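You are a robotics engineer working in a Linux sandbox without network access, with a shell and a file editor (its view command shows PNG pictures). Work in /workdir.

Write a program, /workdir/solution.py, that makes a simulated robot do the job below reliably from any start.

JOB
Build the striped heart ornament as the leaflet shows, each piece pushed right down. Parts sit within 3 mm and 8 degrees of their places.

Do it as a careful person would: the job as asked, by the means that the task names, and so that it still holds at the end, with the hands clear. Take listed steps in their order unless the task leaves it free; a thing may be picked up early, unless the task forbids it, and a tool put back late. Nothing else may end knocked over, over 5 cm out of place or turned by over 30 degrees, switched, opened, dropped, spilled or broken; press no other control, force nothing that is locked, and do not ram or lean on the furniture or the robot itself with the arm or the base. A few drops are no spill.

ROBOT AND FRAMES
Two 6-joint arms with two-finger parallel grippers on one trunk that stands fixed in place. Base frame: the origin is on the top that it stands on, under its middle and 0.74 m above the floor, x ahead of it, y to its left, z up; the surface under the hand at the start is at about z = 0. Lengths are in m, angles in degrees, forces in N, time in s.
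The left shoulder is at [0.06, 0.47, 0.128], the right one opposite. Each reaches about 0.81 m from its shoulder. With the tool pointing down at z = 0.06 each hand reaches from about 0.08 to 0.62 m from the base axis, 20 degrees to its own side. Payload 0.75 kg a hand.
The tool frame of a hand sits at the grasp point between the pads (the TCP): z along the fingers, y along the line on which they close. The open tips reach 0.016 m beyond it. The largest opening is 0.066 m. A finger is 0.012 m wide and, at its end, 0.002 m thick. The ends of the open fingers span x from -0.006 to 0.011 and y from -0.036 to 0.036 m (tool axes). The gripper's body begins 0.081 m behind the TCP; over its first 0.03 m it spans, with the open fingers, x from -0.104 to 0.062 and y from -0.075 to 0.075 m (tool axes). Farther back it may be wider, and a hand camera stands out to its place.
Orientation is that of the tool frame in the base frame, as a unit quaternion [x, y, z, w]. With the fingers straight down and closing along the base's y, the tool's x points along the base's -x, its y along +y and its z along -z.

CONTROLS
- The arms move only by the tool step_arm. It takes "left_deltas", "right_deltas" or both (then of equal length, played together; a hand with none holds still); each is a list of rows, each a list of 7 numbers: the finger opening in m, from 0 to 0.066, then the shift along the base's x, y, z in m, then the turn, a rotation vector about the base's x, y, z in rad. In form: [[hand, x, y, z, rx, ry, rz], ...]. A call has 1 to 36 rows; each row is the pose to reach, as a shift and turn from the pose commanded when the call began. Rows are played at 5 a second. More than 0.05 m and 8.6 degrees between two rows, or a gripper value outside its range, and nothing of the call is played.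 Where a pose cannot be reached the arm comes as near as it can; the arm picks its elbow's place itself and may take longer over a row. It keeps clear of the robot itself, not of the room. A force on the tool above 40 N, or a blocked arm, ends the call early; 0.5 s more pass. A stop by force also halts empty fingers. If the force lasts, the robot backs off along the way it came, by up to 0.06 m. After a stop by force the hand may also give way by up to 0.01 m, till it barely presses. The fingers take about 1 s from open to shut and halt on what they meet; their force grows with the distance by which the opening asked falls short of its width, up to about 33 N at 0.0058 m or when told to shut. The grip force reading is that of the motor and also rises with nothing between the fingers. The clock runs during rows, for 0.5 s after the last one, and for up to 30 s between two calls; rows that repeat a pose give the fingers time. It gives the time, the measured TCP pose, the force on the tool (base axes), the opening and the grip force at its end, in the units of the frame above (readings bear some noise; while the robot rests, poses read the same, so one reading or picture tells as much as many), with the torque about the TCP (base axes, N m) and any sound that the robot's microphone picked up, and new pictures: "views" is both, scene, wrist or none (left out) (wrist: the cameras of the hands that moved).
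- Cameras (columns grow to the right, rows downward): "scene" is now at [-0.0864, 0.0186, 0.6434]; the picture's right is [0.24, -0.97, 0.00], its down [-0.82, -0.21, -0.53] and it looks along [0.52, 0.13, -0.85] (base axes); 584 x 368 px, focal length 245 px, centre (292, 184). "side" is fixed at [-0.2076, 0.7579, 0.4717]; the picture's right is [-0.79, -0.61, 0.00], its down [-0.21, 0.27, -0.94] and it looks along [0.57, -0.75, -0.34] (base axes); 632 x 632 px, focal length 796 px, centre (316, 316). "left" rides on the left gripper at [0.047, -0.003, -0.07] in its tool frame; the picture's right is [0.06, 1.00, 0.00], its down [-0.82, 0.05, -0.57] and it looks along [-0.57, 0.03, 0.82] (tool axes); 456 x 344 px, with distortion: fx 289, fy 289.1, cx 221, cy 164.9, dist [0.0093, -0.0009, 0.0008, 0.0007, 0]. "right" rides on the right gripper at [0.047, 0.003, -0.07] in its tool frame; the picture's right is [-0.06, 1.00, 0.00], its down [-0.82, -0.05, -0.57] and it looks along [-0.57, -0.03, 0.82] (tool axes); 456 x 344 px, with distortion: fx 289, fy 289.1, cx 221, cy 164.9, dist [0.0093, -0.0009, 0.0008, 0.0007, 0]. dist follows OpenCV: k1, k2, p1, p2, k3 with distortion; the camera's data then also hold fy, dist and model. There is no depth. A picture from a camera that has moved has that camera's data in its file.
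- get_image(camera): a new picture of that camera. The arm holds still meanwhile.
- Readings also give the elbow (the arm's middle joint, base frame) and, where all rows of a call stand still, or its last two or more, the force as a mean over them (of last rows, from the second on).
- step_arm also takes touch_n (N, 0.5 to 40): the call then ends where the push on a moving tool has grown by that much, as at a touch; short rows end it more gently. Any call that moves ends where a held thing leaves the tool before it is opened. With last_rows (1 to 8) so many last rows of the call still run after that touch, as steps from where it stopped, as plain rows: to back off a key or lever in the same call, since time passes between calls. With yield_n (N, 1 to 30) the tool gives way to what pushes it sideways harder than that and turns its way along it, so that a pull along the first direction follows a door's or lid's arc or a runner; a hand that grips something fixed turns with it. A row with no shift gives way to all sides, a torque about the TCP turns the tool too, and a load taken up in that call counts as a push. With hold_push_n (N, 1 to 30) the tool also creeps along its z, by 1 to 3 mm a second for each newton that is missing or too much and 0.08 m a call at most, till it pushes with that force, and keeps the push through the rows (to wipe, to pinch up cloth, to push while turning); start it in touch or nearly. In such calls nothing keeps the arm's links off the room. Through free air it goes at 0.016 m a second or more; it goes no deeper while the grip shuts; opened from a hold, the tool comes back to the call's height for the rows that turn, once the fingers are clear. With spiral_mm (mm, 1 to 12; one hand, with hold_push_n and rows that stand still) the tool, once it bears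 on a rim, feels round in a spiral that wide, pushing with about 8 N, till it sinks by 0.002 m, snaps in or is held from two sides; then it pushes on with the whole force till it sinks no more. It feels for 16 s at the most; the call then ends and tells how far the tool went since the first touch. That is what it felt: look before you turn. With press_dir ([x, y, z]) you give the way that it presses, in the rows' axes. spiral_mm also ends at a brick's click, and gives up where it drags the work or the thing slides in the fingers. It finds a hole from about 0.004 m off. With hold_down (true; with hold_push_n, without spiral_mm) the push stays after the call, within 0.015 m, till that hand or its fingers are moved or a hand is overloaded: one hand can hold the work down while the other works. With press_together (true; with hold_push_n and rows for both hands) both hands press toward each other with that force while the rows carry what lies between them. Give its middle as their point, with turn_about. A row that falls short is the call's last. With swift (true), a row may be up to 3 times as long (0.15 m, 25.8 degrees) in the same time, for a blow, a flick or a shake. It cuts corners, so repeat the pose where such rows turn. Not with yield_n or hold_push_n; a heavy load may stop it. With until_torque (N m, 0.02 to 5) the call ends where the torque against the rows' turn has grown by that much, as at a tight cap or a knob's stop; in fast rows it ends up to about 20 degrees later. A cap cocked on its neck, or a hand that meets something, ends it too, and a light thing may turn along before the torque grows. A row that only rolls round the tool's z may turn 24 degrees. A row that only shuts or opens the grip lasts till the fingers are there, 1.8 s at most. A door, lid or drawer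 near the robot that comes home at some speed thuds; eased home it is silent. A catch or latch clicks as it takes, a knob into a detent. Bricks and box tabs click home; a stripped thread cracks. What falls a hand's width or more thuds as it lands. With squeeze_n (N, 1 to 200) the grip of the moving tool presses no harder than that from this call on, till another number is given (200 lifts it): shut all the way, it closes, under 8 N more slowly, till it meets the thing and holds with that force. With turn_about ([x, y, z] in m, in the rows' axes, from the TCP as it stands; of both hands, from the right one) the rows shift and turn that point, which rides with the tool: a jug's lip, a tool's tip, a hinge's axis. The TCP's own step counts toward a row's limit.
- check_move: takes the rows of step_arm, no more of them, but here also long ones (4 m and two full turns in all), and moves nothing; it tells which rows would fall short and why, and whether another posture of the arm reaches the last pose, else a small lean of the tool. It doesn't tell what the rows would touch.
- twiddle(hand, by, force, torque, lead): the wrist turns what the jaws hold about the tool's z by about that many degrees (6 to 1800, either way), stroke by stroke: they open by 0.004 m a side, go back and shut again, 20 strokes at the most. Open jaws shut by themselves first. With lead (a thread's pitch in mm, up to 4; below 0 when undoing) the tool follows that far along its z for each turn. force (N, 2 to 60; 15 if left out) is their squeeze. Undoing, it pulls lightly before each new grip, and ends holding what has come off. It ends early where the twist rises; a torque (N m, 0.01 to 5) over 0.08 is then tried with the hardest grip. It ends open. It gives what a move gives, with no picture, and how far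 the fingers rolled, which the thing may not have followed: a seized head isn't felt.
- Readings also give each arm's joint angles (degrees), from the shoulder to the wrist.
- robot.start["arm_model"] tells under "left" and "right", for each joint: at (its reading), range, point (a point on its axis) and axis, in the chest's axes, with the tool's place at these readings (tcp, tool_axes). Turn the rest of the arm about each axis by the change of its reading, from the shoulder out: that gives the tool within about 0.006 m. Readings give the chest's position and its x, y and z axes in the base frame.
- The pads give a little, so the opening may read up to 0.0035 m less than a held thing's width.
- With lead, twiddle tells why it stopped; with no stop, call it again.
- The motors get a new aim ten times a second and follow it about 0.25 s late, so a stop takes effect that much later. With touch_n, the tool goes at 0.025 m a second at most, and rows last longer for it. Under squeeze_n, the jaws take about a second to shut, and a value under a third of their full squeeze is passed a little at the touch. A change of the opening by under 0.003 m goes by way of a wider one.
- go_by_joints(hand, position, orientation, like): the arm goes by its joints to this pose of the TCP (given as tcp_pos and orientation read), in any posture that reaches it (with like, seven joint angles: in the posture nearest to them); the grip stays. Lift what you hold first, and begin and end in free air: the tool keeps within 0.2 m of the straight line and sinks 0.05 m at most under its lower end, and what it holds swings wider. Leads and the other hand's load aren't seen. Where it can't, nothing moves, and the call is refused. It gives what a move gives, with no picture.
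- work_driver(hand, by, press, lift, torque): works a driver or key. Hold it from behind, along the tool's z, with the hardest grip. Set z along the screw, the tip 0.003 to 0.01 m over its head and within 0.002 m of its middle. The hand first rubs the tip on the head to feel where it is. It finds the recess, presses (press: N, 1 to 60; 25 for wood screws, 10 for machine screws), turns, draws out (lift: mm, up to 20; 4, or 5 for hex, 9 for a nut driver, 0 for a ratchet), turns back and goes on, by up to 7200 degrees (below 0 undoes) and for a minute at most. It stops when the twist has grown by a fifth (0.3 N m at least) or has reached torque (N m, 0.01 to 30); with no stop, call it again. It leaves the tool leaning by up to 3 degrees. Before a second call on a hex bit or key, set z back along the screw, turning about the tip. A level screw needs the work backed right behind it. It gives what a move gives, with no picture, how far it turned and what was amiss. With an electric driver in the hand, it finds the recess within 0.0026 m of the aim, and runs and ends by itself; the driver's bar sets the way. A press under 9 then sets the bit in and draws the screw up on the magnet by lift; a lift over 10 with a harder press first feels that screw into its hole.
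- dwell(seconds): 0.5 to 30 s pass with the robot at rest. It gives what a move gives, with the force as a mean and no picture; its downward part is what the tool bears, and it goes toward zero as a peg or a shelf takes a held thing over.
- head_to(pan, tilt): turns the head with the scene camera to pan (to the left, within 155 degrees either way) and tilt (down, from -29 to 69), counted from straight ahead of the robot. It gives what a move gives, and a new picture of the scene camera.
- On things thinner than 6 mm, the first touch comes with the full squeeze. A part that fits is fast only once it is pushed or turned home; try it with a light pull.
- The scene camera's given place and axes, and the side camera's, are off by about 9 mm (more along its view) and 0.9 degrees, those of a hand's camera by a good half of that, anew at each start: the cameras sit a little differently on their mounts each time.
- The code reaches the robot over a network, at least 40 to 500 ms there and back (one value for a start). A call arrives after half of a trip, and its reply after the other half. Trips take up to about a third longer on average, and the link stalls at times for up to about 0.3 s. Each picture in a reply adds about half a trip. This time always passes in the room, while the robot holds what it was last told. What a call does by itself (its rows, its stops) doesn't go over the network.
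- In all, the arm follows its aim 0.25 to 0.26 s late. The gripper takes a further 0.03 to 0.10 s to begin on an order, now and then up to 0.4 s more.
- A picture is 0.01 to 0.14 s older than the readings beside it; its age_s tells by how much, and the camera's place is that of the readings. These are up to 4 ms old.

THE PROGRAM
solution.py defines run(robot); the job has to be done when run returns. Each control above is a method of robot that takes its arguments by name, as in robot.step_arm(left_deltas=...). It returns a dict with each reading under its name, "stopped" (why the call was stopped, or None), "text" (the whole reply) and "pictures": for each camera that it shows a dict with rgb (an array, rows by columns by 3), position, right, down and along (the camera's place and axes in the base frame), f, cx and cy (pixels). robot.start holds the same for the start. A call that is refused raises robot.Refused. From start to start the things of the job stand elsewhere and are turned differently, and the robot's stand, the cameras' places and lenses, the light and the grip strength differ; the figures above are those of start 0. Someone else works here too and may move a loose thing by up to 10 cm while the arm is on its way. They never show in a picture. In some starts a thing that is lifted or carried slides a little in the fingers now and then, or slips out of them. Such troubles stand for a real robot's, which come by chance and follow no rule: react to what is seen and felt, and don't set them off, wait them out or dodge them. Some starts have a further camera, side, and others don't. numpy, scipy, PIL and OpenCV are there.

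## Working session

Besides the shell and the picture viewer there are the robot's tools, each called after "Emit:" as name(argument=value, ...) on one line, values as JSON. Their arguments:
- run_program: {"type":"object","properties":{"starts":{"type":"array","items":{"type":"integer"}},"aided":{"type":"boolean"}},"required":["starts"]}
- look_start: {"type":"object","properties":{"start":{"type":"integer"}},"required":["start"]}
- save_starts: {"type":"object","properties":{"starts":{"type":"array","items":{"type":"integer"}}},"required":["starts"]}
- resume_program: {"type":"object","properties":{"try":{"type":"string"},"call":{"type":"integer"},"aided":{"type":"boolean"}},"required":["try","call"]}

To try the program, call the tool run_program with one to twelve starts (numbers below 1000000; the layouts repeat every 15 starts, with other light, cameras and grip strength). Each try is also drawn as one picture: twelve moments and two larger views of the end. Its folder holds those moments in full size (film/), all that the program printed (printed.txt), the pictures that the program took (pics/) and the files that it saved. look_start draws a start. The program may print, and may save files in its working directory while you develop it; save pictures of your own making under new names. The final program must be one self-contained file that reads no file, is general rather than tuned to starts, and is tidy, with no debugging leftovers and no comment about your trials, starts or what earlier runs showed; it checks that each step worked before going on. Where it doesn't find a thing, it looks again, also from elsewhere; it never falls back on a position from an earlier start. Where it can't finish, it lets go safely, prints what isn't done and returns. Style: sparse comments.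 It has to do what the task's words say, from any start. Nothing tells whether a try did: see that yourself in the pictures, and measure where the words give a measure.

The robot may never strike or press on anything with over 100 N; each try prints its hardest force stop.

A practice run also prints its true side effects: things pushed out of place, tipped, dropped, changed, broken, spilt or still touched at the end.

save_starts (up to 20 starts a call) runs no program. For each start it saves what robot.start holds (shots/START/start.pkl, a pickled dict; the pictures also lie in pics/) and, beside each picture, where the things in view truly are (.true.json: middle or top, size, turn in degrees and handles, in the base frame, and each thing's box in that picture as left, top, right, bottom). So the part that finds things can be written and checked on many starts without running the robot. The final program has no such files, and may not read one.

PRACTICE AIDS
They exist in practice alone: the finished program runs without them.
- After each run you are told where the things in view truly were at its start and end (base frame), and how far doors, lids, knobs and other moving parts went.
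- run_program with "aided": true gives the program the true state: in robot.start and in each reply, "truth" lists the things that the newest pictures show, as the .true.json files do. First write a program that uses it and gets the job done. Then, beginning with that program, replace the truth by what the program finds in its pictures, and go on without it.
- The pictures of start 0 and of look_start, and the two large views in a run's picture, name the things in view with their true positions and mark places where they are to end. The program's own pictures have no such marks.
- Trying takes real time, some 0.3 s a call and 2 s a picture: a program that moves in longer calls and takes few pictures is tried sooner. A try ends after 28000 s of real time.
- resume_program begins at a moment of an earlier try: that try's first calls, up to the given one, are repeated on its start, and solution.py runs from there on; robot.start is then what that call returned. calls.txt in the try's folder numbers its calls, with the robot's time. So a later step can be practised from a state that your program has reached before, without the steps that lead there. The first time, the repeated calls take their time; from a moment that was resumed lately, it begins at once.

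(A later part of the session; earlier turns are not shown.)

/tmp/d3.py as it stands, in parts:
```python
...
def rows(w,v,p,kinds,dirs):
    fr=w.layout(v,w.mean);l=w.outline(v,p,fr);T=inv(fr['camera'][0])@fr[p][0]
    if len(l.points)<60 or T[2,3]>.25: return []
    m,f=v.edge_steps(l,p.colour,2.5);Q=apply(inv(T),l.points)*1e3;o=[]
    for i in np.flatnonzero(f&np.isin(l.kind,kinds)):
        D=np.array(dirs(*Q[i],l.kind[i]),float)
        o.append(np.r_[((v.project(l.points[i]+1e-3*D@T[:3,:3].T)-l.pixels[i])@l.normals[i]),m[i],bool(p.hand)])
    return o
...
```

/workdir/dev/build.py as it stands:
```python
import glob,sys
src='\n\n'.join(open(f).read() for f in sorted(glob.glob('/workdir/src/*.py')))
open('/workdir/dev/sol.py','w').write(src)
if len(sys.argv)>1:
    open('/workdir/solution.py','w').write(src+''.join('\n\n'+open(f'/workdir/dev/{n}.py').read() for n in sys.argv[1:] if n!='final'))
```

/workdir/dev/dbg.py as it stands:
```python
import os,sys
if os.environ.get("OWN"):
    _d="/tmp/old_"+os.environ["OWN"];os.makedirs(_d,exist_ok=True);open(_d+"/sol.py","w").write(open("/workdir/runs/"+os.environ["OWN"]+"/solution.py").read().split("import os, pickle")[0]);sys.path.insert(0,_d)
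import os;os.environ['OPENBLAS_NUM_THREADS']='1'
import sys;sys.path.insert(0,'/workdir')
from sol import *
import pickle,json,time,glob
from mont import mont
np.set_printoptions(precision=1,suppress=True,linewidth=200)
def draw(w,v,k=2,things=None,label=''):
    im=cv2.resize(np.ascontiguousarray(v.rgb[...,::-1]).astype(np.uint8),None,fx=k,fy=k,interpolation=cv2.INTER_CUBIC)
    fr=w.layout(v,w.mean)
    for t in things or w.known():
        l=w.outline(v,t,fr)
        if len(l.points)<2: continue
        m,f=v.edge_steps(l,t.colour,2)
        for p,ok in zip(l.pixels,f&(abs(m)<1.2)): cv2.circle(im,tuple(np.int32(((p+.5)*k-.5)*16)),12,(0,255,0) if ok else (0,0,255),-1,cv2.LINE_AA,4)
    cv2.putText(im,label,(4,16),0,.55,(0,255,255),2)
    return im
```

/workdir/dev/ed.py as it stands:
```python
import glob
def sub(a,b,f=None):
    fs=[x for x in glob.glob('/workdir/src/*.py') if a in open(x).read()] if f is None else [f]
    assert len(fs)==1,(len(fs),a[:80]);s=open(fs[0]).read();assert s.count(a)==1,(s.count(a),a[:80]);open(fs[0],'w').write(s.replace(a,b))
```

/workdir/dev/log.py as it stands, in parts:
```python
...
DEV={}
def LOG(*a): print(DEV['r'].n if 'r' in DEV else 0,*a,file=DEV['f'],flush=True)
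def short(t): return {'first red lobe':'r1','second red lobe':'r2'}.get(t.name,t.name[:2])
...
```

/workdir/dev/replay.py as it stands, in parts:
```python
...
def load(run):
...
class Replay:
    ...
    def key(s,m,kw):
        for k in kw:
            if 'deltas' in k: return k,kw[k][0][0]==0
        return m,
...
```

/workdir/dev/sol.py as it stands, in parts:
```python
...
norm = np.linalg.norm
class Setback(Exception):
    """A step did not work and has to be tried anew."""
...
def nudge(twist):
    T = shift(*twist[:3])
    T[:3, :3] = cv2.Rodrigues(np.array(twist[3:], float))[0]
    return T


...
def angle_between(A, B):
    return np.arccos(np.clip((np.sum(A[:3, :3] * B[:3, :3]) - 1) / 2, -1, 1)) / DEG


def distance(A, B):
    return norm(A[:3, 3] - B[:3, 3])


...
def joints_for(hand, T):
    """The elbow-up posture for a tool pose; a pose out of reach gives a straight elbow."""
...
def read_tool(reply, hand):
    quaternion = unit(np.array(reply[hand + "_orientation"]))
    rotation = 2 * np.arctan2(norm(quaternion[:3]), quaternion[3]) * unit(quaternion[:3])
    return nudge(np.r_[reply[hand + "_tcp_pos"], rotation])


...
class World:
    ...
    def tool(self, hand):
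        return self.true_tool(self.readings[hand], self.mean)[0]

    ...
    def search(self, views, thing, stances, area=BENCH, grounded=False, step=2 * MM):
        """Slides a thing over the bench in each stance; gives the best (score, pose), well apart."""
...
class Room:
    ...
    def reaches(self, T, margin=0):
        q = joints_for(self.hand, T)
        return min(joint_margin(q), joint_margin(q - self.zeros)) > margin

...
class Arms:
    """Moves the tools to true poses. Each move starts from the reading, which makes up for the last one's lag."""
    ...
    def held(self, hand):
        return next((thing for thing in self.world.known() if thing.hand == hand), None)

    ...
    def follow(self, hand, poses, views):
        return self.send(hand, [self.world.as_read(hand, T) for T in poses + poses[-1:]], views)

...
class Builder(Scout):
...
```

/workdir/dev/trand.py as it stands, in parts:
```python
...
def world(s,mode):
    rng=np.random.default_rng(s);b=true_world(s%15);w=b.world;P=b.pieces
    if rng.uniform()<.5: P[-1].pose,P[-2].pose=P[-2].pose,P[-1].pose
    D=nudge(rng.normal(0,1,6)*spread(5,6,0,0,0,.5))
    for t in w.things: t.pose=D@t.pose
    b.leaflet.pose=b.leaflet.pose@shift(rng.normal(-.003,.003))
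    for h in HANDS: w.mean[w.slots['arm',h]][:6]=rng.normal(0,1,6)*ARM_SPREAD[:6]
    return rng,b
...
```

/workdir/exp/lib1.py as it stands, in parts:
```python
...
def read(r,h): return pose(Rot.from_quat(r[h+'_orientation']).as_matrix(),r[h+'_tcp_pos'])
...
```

```bash
cd /workdir && cat dev/replay.py dev/state.py dev/tbias.py dev/slid.py; ls runs/028_start100 runs/028_start100/pics | head -20; du -sh runs; df -h . | tail -1
```

```text
"""python3 replay.py RUN [n1 n2 ...]: replays a run's replies through the present code; draws the fits after those calls -> v/m.png; log in dev/log.txt"""
from dbg import *
import sol
exec(open('/workdir/dev/log.py').read(),sol.__dict__)
def load(run):
    f=open(glob.glob(f'/workdir/runs/*{run}/log.pkl')[0],'rb');L=[]
    try:
        while True: L.append(pickle.load(f))
    except (EOFError,pickle.UnpicklingError): pass
    files={c:sorted(glob.glob(f'/workdir/runs/*{run}/pics/*_{c}.png'),key=lambda f:int(os.path.basename(f).split('_')[0])) for c in ('left','right','scene','side')}
    for _,_,r in L:
        for c in r['pictures']: r['pictures'][c]=Lazy(r['pictures'][c],file=files[c].pop(0))
    return L
class Lazy(dict):
    def __missing__(s,k):
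        assert k=='rgb';return cv2.imread(s['file'])[...,::-1]
def pic(f): return Lazy(json.load(open(f[:-3]+'json')),file=f)
class FromPics:
    replay=True
    class Refused(Exception): pass
    def __init__(s,run,stop):
        s.start=pickle.load(open(f"/workdir/shots/{run.split('start')[1]}/start.pkl",'rb'));s.n=0;s.stop=stop
        s.files=sorted(glob.glob(f'/workdir/runs/*{run}/pics/*.png'));s.files=[f for f in s.files if '/000_' not in f]
    def next(s,c):
        f=s.files.pop(0)
        if c not in f: raise Done(s.n)
        return {'pictures':{c:pic(f)},'stopped':None,'left_force':[0],'right_force':[0]}
    def tick(s):
        s.n+=1
        if s.n>s.stop: raise Done(s.n)
    def head_to(s,**k): s.tick();return s.next('scene')
    def get_image(s,camera): s.tick();return s.next(camera)
    def step_arm(s,views,**k):
        from scipy.spatial.transform import Rotation as Ro
        s.tick();(key,rows),=k.items();h=key.split('_')[0];row=rows[-1];T=sol.DEV['b'].world.readings[h].tool
        r=s.next(h) if views!='none' else {'stopped':None,h+'_force':[0]}
        cur=[p for p in sol.DEV['b'].pieces if p.seat is None][:1]
        r[h+'_tcp_pos']=T[:3,3]+row[1:4];r[h+'_orientation']=(Ro.from_rotvec(row[4:])*Ro.from_matrix(T[:3,:3])).as_quat();r[h+'_width']=row[0] or {'dowel':.011,'spool':.0288}.get(cur[0].name,.0213)
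        return r
class Done(BaseException): pass
class Replay:
    """lenient: keeps in step by the grips"""
    replay=True
    class Refused(Exception): pass
    def __init__(s,L,stop): s.L=L;s.start=L[0][2];s.n=0;s.stop=stop;s.prev=None;s.stall=0
    def key(s,m,kw):
        for k in kw:
            if 'deltas' in k: return k,kw[k][0][0]==0
        return m,
    def go(s,n):
        if n>=len(s.L) or n>s.stop: raise Done(n)
        s.n=n;s.stall=0;return s.L[n][2]
    def stay(s,r):
        s.stall+=1
        if s.stall>25: raise Done('stalled',s.n)
        return r
    def last_pic(s,c):
        n=s.n
        while c not in s.L[n][2]['pictures']:
            if s.L[n][0]!='get_image': return None
            n-=1
        return {'pictures':{c:s.L[n][2]['pictures'][c]},'truth':s.L[n][2].get('truth')}
    def get_image(s,camera):
        n=s.n+1
        while n<len(s.L) and s.L[n][0]=='get_image':
            if camera in s.L[n][2]['pictures']: return s.go(n)
            n+=1
        return s.stay(s.last_pic(camera) or {'pictures':{}})
    def head_to(s,**kw): return s.go(s.n+1)
    def step_arm(s,**kw):
        key=s.key('step_arm',kw);prev,s.prev=s.prev,key;want=kw['views']!='none'
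        steps=[n for n in range(s.n+1,len(s.L)) if s.L[n][0]=='step_arm']
        if not steps: raise Done(s.n)
        for n in steps[:1 if key==prev and not want else 3 if key==prev else 25]:
            if s.key(*s.L[n][:2])==key and (s.L[n][2]['pictures'] or not want): return s.go(n)
        n=s.n
        while s.L[n][0]!='step_arm': n-=1
        if want and not s.L[n][2]['pictures']: raise Done('no picture',s.n)
        return s.stay(s.L[n][2])
def cached(run):
    path=f'/tmp/search_{run}.pkl';C=pickle.load(open(path,'rb')) if os.path.exists(path) and not os.environ.get('FRESH') else {};g=World.search
    def f(s,views,thing,st,area=BENCH,gr=False):
        key=(sol.DEV['r'].n,thing.name,len(st),st[0].round(2).tobytes(),(area*50).round().tobytes())
        if key not in C: C[key]=g(s,views,thing,st,area,gr);pickle.dump(C,open(path,'wb'))
        return C[key]
    World.search=f
def play(run,stop,hook):
    cached(run);sol.DEV['hook']=hook
    try: sol.run(Replay(load(run),stop) if glob.glob(f'/workdir/runs/*{run}/log.pkl') else FromPics(run,stop))
    except Done as e: print('replay ended at',e)
if __name__=='__main__':
    N=list(map(int,sys.argv[2:]));ims=[];k=float(os.environ.get('K',1.3))
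    def hook(w,views,r,opt):
        n=sol.DEV['r'].n
        if n in N and (not opt or os.environ.get('ALL')):
            for v in views[:2]:
                if v.camera!='scene': ims.append(draw(w,v,k,label=str(n)))
                else: ims.append(draw(w,v,2*k)[int(2*k*60):int(2*k*232),int(2*k*170):int(2*k*398)])
    play(sys.argv[1],max(N,default=1e9),hook)
    if ims: mont(ims,'/workdir/v/m.png',int(4.1/k))
from replay import *
def state(run,n):
    play(run,n,lambda *a:None);return sol.DEV['b']
def desc(g):
    p=(g.pose@PAD)[:3,3]*1e3;return f"{np.degrees(np.arcsin(-g.pose[0,2])):.0f}/{p[0]:.0f}"
def save(b,name):
    w=b.world
    pickle.dump(dict(mean=w.mean,cov=w.cov,mounts=w.read_mounts,things=[(t.pose,t.hand,getattr(t,'seat',None),getattr(t,'width',None)) for t in w.things],rd={h:(r.tool,r.opening) for h,r in w.readings.items()},start={k:v for k,v in b.robot.start.items() if k!='pictures'}),open(f'/tmp/state_{name}.pkl','wb'))
def restore(name):
    d=pickle.load(open(f'/tmp/state_{name}.pkl','rb'))
    class R: start=d['start']
    sol.DEV.update(f=sys.stdout,t=time.time())
    b=sol.Builder(R);w=b.world;w.surveyed=True;w.mean,w.cov,w.read_mounts=d['mean'],d['cov'],d['mounts']
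    for t,(p,h,s,wd) in zip(w.things,d['things']): t.pose,t.hand,t.seat,t.width=p,h,s,wd
    for h,(T,o) in d['rd'].items(): w.readings[h]=Reading(h,T,o)
    return b
def get(run,n):
    if not os.path.exists(f'/tmp/state_{run}_{n}.pkl'): save(state(run,n),f'{run}_{n}')
    return restore(f'{run}_{n}')
from dbg import *
exec(open('tcal.py').read().split('for s in')[0])
for s in sys.argv[1:]:
    L=pickle.load(open(f'../runs/010_start{s}/log.pkl','rb'));TH=make_things()[:11];w=World(TH,L[0][2]);V0=[v for v in w.take(L[0][2]) if v.camera in HANDS];tr=list(L[0][2]['truth'])
    V=[v for x in L[1:] if x[0]!='err' for v in w.take(x[2])];sc=V.pop(0)
    for t in TH[:10]:
        x=[x for x in tr if x['name'].startswith(t.name)][0];tr.remove(x)
        if x['tilt']: continue
        T=shift(*x['centre'][:2],x['foot_top_z'][0]-t.shape.foot(np.eye(4)))@turn('z',x['yaw']);w.put(t,T,spread(.1,.1,.01,.02,.02,.4))
    w.put(TH[10],shift(*TH[8].pose[:2,3],.019),spread(.1,.1,.01,.02,.02,.4))
    w.see([sc],trust=.03)
    for v in V0: w.see_fingers(v)
    for v in V: w.see([v],trust=.03)
    w.recalibrate(V0,V+[sc])
    for cam in ('scene','left','right'):
        R={t:[] for t in w.known()};A=[]
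        for v in V+[sc]:
            if v.camera!=cam: continue
            fr=w.layout(v,w.mean)
            for t in w.known():
                l=w.outline(v,t,fr)
                if len(l.points)<4: continue
                m,f=v.edge_steps(l,t.colour,2);k=f&(abs(m)<1.5);R[t]+=list(m[k&l.rim])
                lum=v.across(v.light,l,np.array([-3.,3]));A+=list(np.c_[l.rim,lum[:,1]-lum[:,0],l.kind==HOLE,m][k])
        A=np.array(A);c=np.linalg.lstsq(A[:,:-1],A[:,-1],rcond=None)[0]
        print(s,cam[0],' '.join(f'{t.name[:2]} {np.mean(r):5.2f}' for t,r in R.items() if r),'| rim,lum,hole',c.round(2).tolist(),'sd %.2f'%np.std(A[:,-1]-A[:,:-1]@c))
    k=[draw(w,V[i],4) for i in(1,8)];mont([x[150:850,450:1350] for x in k],'../v/m.png',2)
import sys,re,numpy as np
for f in sys.argv[1:]:
    L=open(f).read().split('\n');prev=0
    for i,l in enumerate(L):
        m=re.search(r'mv (\w+)\[([^\]]*)\].*? T\[([^\]]*)\]',l)
        if m:
            e=abs(np.fromstring(m[2],sep=' ')-np.fromstring(m[3],sep=' ')).max()
            if e>4.2 and prev<=4.2:
                nx=next(x for x in L[i:] if ' see ' in x or 'END' in x)
                print(f[-15:-8],re.sub(' +',' ',l[:l.index(' F ')]),'>>',re.sub(' +',' ',nx))
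            prev=e
runs/028_start100:
calls.txt
film
film.png
log.pkl
log.txt
pics
printed.txt
solution.py

runs/028_start100/pics:
000_left.json
000_left.png
000_right.json
000_right.png
000_scene.json
000_scene.png
000_side.json
000_side.png
004_scene.json
3.7G	runs
/dev/vda        252G  5.3G   76G   7% /
```

```bash
cd /workdir/dev && cat > t11.py <<'E'
from replay import *
L=load(sys.argv[1])
for n in map(int,sys.argv[2:]):
    m,kw,r=L[n];key=[k for k in kw if 'deltas' in k][0];h=key.split('_')[0]
    k=n-1
    while h+'_tcp_pos' not in L[k][2]: k-=1
    T0=read_tool(L[k][2],h)
    for i,row in enumerate(kw[key]):
        T=nudge(np.r_[0,0,0,row[4:]])@T0;T[:3,3]=T0[:3,3]+row[1:4]
        if i%2 or len(kw[key])<12: print(n,i+1,(T[:3,3]*1e3).round(),joints_for(h,T).round())
    print(r['text'][:300]);print(joints_for(h,read_tool(r,h)).round(1),r[h+'_joint angles'])
E
python3 t11.py 028_start103 89 90; grep -h "out of reach" ../runs/02[2-8]*/log.txt | cut -c1-220 | head -20
```

```text
89 2 [442.  82. 171.] [ 46.  43.  50.  42.  53. 122.]
89 4 [441.  82. 191.] [ 46.  43.  46.  40.  56. 125.]
89 6 [429.  84. 197.] [ 47.  42.  46.  38.  57. 120.]
89 8 [404.  86. 207.] [ 49.  40.  45.  35.  61. 111.]
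89 10 [382.  86. 218.] [ 52.  38.  45.  31.  64. 103.]
89 12 [360.  85. 229.] [54. 37. 44. 28. 67. 94.]
89 14 [340.  81. 239.] [56. 35. 44. 24. 71. 85.]
89 16 [321.  77. 251.] [58. 34. 43. 20. 74. 76.]
89 18 [303.  70. 262.] [60. 32. 43. 17. 77. 67.]
89 20 [286.  63. 274.] [63. 30. 42. 13. 81. 58.]
89 22 [271.  54. 287.] [65. 29. 42. 10. 84. 49.]
89 24 [257.  44. 299.] [67. 27. 41.  6. 87. 40.]
89 26 [243.  33. 313.] [69. 25. 41.  2. 91. 31.]
89 28 [231.  20. 326.] [71. 24. 40. -1. 94. 22.]
89 30 [221.   9. 338.] [73. 22. 40. -4. 97. 14.]
clock: 328.0
left_tcp_pos: [0.2626, 0.5046, 0.2768]
left_orientation: [-0.244, 0.97, 0.006, 0.006]
left_force: [1.3, 0.9, 0.3]
left_ft_torque: [-0.01, -0.04, -0.01]
left_width: 0.0318
left_finger_force: 0.0
left_joint angles: [-8.9, -28.6, 0.0, 107.7, -0.8, 100.2, 19.1]
left_elbow: [-0.03, 0.4561, 0
[62.2 41.2 16.4 15.  98.2 54.6] [62.2, 41.4, 0.0, 16.0, 15.1, 98.5, 54.6]
90 2 [281.  61. 299.] [ 63.  44.  11.  14. 102.  52.]
90 4 [288.  66. 288.] [ 63.  45.  11.  11. 104.  42.]
90 6 [295.  72. 276.] [ 65.  46.  11.   6. 105.  31.]
90 8 [302.  78. 264.] [ 66.  48.  11.   1. 107.  19.]
90 10 [308.  83. 253.] [ 68.  49.  11.  -5. 109.   8.]
90 12 [313.  88. 243.] [ 69.  51.  11. -12. 110.  -4.]
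90 14 [318.  94. 233.] [ 71.  53.  11. -19. 110. -15.]
90 16 [323.  99. 224.] [ 73.  54.  11. -26. 111. -27.]
90 18 [326. 104. 216.] [ 74.  56.  11. -33. 110. -38.]
90 20 [329. 110. 209.] [ 76.  58.  11. -40. 109. -49.]
90 22 [332. 115. 202.] [ 78.  60.  11. -47. 108. -61.]
90 24 [332. 118. 199.] [ 78.  61.  11. -51. 107. -66.]
clock: 329.4
left_tcp_pos: [0.2626, 0.5046, 0.2768]
left_orientation: [-0.244, 0.97, 0.006, 0.006]
left_force: [1.8, 0.4, 0.1]
left_ft_torque: [-0.01, -0.07, 0.03]
left_width: 0.0318
left_finger_force: 0.0
left_joint angles: [-8.9, -28.6, 0.0, 107.7, -0.8, 100.2, 19.1]
left_elbow: [-0.03, 0.4561, 0.
[62.6 41.5 15.1 14.  99.9 51.8] [62.6, 41.6, 0.0, 14.9, 14.0, 100.0, 51.7]
33    ! ['left hand out of reach, approached as far as the arm can: row 7 (row 7: joint 5 at its end (1 is at the shoulder); short by 0.006 m and 0.0 degrees)']
34    ! ['left hand out of reach, approached as far as the arm can: row 1 (row 1: joint 5 at its end (1 is at the shoulder); short by 0.007 m and 0.0 degrees)']
35    ! ['left hand out of reach, approached as far as the arm can: row 1 (row 1: joint 5 at its end (1 is at the shoulder); short by 0.007 m and 0.0 degrees)']
36    ! ['left hand out of reach, approached as far as the arm can: row 1 (row 1: joint 5 at its end (1 is at the shoulder); short by 0.007 m and 0.0 degrees)']
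37    ! ['left hand out of reach, approached as far as the arm can: row 1 (row 1: joint 5 at its end (1 is at the shoulder); short by 0.006 m and 0.0 degrees)']
38    ! ['left hand out of reach, approached as far as the arm can: row 1 (row 1: joint 5 at its end (1 is at the shoulder); short by 0.008 m and 0.0 degrees)']
39    ! ['left hand out of reach, approached as far as the arm can: row 1 (row 1: joint 5 at its end (1 is at the shoulder); short by 0.006 m and 0.0 degrees)']
40    ! ['left hand out of reach, approached as far as the arm can: row 1 (row 1: joint 5 at its end (1 is at the shoulder); short by 0.007 m and 0.0 degrees)']
41    ! ['left hand out of reach, approached as far as the arm can: row 1 (row 1: joint 5 at its end (1 is at the shoulder); short by 0.008 m and 0.0 degrees)']
42    ! ['left hand out of reach, approached as far as the arm can: row 1 (row 1: joint 5 at its end (1 is at the shoulder); short by 0.006 m and 0.0 degrees)']
43    ! ['left hand out of reach, approached as far as the arm can: row 1 (row 1: joint 5 at its end (1 is at the shoulder); short by 0.008 m and 0.0 degrees)']
44    ! ['left hand out of reach, approached as far as the arm can: row 1 (row 1: joint 5 at its end (1 is at the shoulder); short by 0.006 m and 0.0 degrees)']
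45    ! ['left hand out of reach, approached as far as the arm can: row 1 (row 1: joint 5 at its end (1 is at the shoulder); short by 0.006 m and 0.0 degrees)']
46    ! ['left hand out of reach, approached as far as the arm can: row 1 (row 1: joint 5 at its end (1 is at the shoulder); short by 0.006 m and 0.0 degrees)']
47    ! ['left hand out of reach, approached as far as the arm can: row 1 (row 1: joint 5 at its end (1 is at the shoulder); short by 0.007 m and 0.0 degrees)']
48    ! ['left hand out of reach, approached as far as the arm can: row 1 (row 1: joint 5 at its end (1 is at the shoulder); short by 0.006 m and 0.0 degrees)']
49    ! ['left hand out of reach, approached as far as the arm can: row 1 (row 1: joint 5 at its end (1 is at the shoulder); short by 0.007 m and 0.0 degrees)']
95    ! ['right hand out of reach, approached as far as the arm can: row 26 (row 26: the arm is stretched; short by 0.001 m and 3.0 degrees)']
96    ! ['right hand out of reach, approached as far as the arm can: row 1 (row 1: the arm is stretched; short by 0.001 m and 3.0 degrees)']
99    ! ['right hand out of reach, approached as far as the arm can: row 2 (row 2: joint 6 at its end (1 is at the shoulder); short by 0.003 m and 4.0 degrees)']
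```

```bash
cd /workdir/dev && cat > t12.py <<'E'
from replay import *
A=[]
for f in sorted(glob.glob('/workdir/runs/02[1-8]*/log.pkl')):
    run=f.split('/')[-2]
    try: L=load(run)
    except Exception as e: print(run,e);continue
    cmd={}
    for n in range(1,len(L)):
        m,kw,r=L[n]
        if m!='step_arm': continue
        key=[k for k in kw if 'deltas' in k][0];h=key.split('_')[0];k=n-1
        while h+'_tcp_pos' not in L[k][2]: k-=1
        T0=read_tool(L[k][2],h);Q=[]
        for row in kw[key]:
            T=nudge(np.r_[0,0,0,row[4:]])@T0;T[:3,3]=T0[:3,3]+row[1:4];Q.append(joints_for(h,T))
        R=read_tool(r,h);q=joints_for(h,R);Q=np.array(Q)
        if 'out of reach' in r['text'] and 'stretched' in r['text']: print(run,n,h,len(Q),Q[0].round(),Q[-1].round(),q.round())
        elif len(Q)>10 and not r['stopped']: A.append([Q[-1,2],q[2]-Q[-1,2],distance(T,R)*1e3,angle_between(T,R),Q[:,2].min(),Q[:,2].mean(),abs(Q[-1,5]-Q[0,5])])
A=np.array(A)
for lo,hi in((0,42),(42,46),(46,50),(50,55),(55,60),(60,70),(70,90),(90,170)):
    k=(A[:,0]>lo)&(A[:,0]<=hi)
    if k.any(): print(lo,hi,k.sum(),'dq',np.percentile(A[k,1],[0,5,50,95,100]).round(1),'d',np.percentile(A[k,2],[50,95,100]).round(1),'a',np.percentile(A[k,3],[50,95,100]).round(1))
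print(A[(A[:,5]<50)&(A[:,6]>30)].round(1))
E
python3 t12.py
```

```text
023_start84 95 right 30 [ 41.  34.  68.  46.  51. 104.] [69. 40. 32. -6. 77. 34.] [66. 46. 14.  4. 86. 57.]
023_start84 96 right 29 [66. 48. 11.  3. 89. 52.] [ 84.  54.  11. -57. 108. -92.] [66. 47. 14.  4. 87. 54.]
028_start103 89 right 30 [ 46.  43.  52.  43.  51. 120.] [73. 22. 40. -4. 97. 14.] [62. 41. 16. 15. 98. 55.]
028_start103 90 right 25 [ 62.  43.  11.  15. 102.  54.] [ 78.  61.  11. -51. 107. -66.] [ 63.  42.  15.  14. 100.  52.]
0 42 27 dq [-11.7  -6.3  -3.2   3.4   5.1] d [ 3.1 12.3 14. ] a [1.5 2.2 3.1]
42 46 35 dq [-5.9 -5.1 -0.9  1.8 29. ] d [ 5.  25.  34.4] a [ 1.8  2.7 85.6]
46 50 90 dq [-3.9 -3.2 -1.  20.6 26.7] d [ 4.2 33.  40.6] a [ 1.6 77.6 84.9]
50 55 137 dq [-4.9 -4.  -0.8 17.5 22.8] d [ 4.7 29.8 50. ] a [ 1.6 78.6 85.6]
55 60 69 dq [-16.7  -5.   -1.9   1.3   2.1] d [ 5.1 15.5 24.6] a [1.7 3.1 4.7]
60 70 161 dq [-13.   -2.9  -0.5   1.1   1.8] d [ 4.7 16.  20.6] a [1.7 2.9 5.4]
70 90 450 dq [-10.6  -6.1  -0.2   1.2   2.3] d [ 5.  17.7 22.3] a [1.8 4.  5.1]
90 170 1383 dq [-8.  -5.4 -1.   0.8  2.3] d [ 5.  19.2 28.1] a [1.5 3.3 4.7]
[[ 38.8  -5.1   7.    1.6  34.8  42.7 200.6]
 [ 43.9  -0.3   1.4   0.8  34.4  39.7  59. ]
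 [ 45.7  -4.9   1.8   2.5  45.4  45.5 191.9]
 [ 46.5  -2.7  11.9   2.6  40.9  43.6  79.2]
 [ 43.8  -3.7   2.9   2.2  42.9  43.2 196.3]
 [ 45.8  -2.3  10.8   2.4  40.2  43.   74.5]
 [ 44.2  -4.    2.3   2.   44.1  44.2 192. ]
 [ 45.3  -2.6  12.1   2.4  40.2  42.7  79.6]
 [ 44.1  -5.    4.3   2.2  43.7  43.8 191.8]
 [ 44.7  -3.   10.6   2.4  39.2  41.9  79.5]
 [ 36.3  -3.5   3.5   1.5  36.3  47.5  84.7]
 [ 45.6  -4.8   2.2   2.3  45.6  48.  177.2]
 [ 37.8  -5.    3.1   1.4  37.8  49.   84.3]
 [ 38.5  -3.5   0.8   1.5  38.5  49.1  84.4]
 [ 37.8  -3.2   2.6   1.3  37.8  49.   84.4]
 [ 37.2  -2.7   1.9   1.5  37.2  48.3  84.9]
 [ 38.3  -1.8   1.7   1.6  38.3  49.1  84.2]
 [ 38.1  -3.3   2.7   1.3  38.1  49.2  84.2]
 [ 38.9  -3.3   2.8   1.5  38.9  49.8  84.2]
 [ 45.3  -5.9   7.5   2.5  45.3  47.8 177. ]
 [ 38.8  -3.3   3.5   1.6  38.8  49.3  84.3]
 [ 34.4  -4.    1.    1.6  34.4  35.8  84.4]
 [ 45.9  -2.3  24.1   2.3  41.7  47.2  37.7]
 [ 44.   -1.5  11.5   2.5  41.7  44.3  53.2]
 [ 77.7  -0.9  13.1   1.8  15.7  48.7 101. ]]
```

```bash
cd /workdir/dev && cat > t13.py <<'E'
import re,glob,sys,numpy as np,collections
np.set_printoptions(precision=2,suppress=True,linewidth=200)
E=collections.defaultdict(list);T=collections.defaultdict(list);G=collections.defaultdict(list)
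for f in sorted(sum([glob.glob(f'/workdir/runs/{a}*/log.txt') for a in sys.argv[1:]],[])):
    s=open(f).read()
    if '== inspect' not in s: continue
    last={}
    for l in s.split('\n'):
        for n,e,t in re.findall(r'(\w\w)\[([^\]]*)\] lean\[[^\]]*\] yaw\S+ T\[([^\]]*)\]',l):
            e,t=np.fromstring(e,sep=' '),np.fromstring(t,sep=' ');last[n]=t
            if t[2]<30 and abs(e-t).max()<3 and ' see ' in l: G[n].append(e-t)
    for l in s[s.index(' END'):].split('\n')[1:]:
        m=re.search(r'(\w\w)\[([^\]]*)\]',l)
        if m and m[1] in last:
            e=np.fromstring(m[2],sep=' ');t=last[m[1]]
            if abs(e-t).max()<5: E[m[1]].append(e-t);T[m[1]].append([t[0],t[1]-42*np.round(t[1]/42)])
for n in E: print(n,len(E[n]),'bias',np.mean(E[n],0),'sd',np.std(E[n],0),'truth',np.mean(T[n],0),np.std(T[n],0),'max',np.linalg.norm(T[n],axis=1).max().round(1),'ground',np.mean(G[n],0) if G[n] else '')
E
python3 t13.py 020 021 022 023 024 025 026 027
```

```text
do 12 bias [ 0.33 -0.35 -0.5 ] sd [0.27 0.25 0.  ] truth [0.08 0.33] [0.28 0.47] max 1.0 ground [-0.12  1.52  2.32]
sp 13 bias [ 0.31 -0.27  0.06] sd [0.26 0.37 0.28] truth [0. 0.] [0.39 0.68] max 1.4 ground [ 0.04 -0.3   0.12]
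pu 13 bias [ 0.29 -0.28  1.25] sd [0.46 0.42 0.32] truth [0.31 0.31] [0.61 0.61] max 2.2 ground [-0.25 -0.76 -0.61]
bl 13 bias [ 0.33 -0.27  0.75] sd [0.4  0.35 0.27] truth [-0.08  0.38] [0.62 0.49] max 1.4 ground [ 0.31  0.81 -0.  ]
wh 13 bias [ 0.65 -0.53  0.52] sd [0.45 0.37 0.55] truth [-0.31  0.31] [0.46 0.61] max 1.4 ground [ 0.27 -1.01 -0.68]
te 13 bias [ 0.86 -0.48  0.62] sd [0.42 0.42 0.42] truth [-0.15  0.31] [0.66 0.82] max 2.0 ground [ 0.29  1.09 -0.53]
pi 13 bias [ 0.53 -0.25  1.06] sd [0.51 0.42 0.4 ] truth [-0.08  0.15] [0.62 1.03] max 2.2 ground [ 0.01 -0.72 -0.08]
r1 13 bias [ 0.77 -0.27  0.15] sd [0.46 0.49 0.2 ] truth [-0.08  0.08] [0.47 1.21] max 2.0 ground [0.35 0.38 0.17]
r2 13 bias [ 0.58 -0.46  0.15] sd [0.33 0.43 0.19] truth [-0.08  0.15] [0.47 0.95] max 2.0 ground [-0.16  0.06 -0.18]
```

```bash
cd /workdir/dev && python3 - <<'E'
from ed import sub
sub("""                raise Setback(reply["stopped"])
""","""                raise Setback(reply["stopped"])
            if angle_between(self.world.readings[hand].tool, origin) > 12:
                raise Setback(f"the {hand} arm has fallen short")
""")
sub("""        pictures = self.follow(hand, poses, views)
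        if angle_between(self.world.tool(hand), poses[-1]) > 12:
            raise Setback(f"the {hand} arm has fallen short")
        return pictures
""","""        return self.follow(hand, poses, views)
""")
sub("for T in vias if self.reaches(T)]","for T in vias if self.reaches(T, 5)]")
E
cat > drop2.py <<'E'
def _inject():
    send=Arms.send;st={'todo':{'dowel','spool'}}
    def send2(s,hand,poses,views='wrist'):
        b=DEV['b'];t=s.held(hand);f=sys._getframe(1);names=[]
        while f: names.append(f.f_code.co_name);f=f.f_back
        if t and t.name in st['todo'] and 'pick' in names and 'straight' in names:
            st['todo'].discard(t.name);k=min(6,len(poses)-1);real=DEV['r'].robot
            class P:
                def __getattr__(q,n): return getattr(real,n)
                def step_arm(q,**kw):
                    DEV['r'].robot=real;rows=[list(r) for r in kw[hand+'_deltas']]
                    while len(rows)<k+9: rows.append(list(rows[-1]))
                    for r in rows[k:k+4]: r[0]=t.width+.016
                    kw[hand+'_deltas']=rows;LOG('DROP',short(t),k,len(rows));return real.step_arm(**kw)
            DEV['r'].robot=P()
        return send(s,hand,poses,views)
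    Arms.send=send2
    fetch=Builder.fetch
    def fetch2(s,piece,*later):
        if piece is s.pieces[2]: raise RuntimeError('dev stop')
        return fetch(s,piece,*later)
    Builder.fetch=fetch2
_inject()
E
python3 build.py log drop2; timeout 550 python3 tplan.py 0 5 10 13 2>&1 | tail -12
```

```text
0 do:l50/-2g25c1 sp:r25/-4g25>spot>r50/-4g13c3 pu:r40/20g24c4 bl:l20/12g25c2 wh:r40/12g7c2 te:l20/0g12c2 pi:r30/0g23c1 fi:l30/0g24c1 se:l30/0g20c1 67
5 do:l50/-2g25c1 sp:r50/-4g13c3 pu:r40/12g11c3 bl:l30/0g23c1 wh:r30/0g15c1 te:l30/0g16c1 pi:r30/0g25c1 fi:l20/0g16c2 se:l30/0g25c1 4
10 do:r50/-2g25c1 sp:r50/-4g10c3 pu:r-15/0g17>spot>r40/20g16c4 bl:l30/12g16c2 wh:l30/30g25>meet2>30/0c1 te:l30/0g25c1 pi:r30/0g25c1 fi:l30/0g25c1 se:r30/0g25c1 56
13 [EARLY se 3] do:l50/-2g25c1 sp:r50/-4g13c3 pu:r40/20g10c4 bl:l20/12g25c2 wh:r30/0g14c1 te:l40/12g14c2 pi:r30/0g24c1 fi:l20/0g25c2 se:l30/0g25c1 7
```

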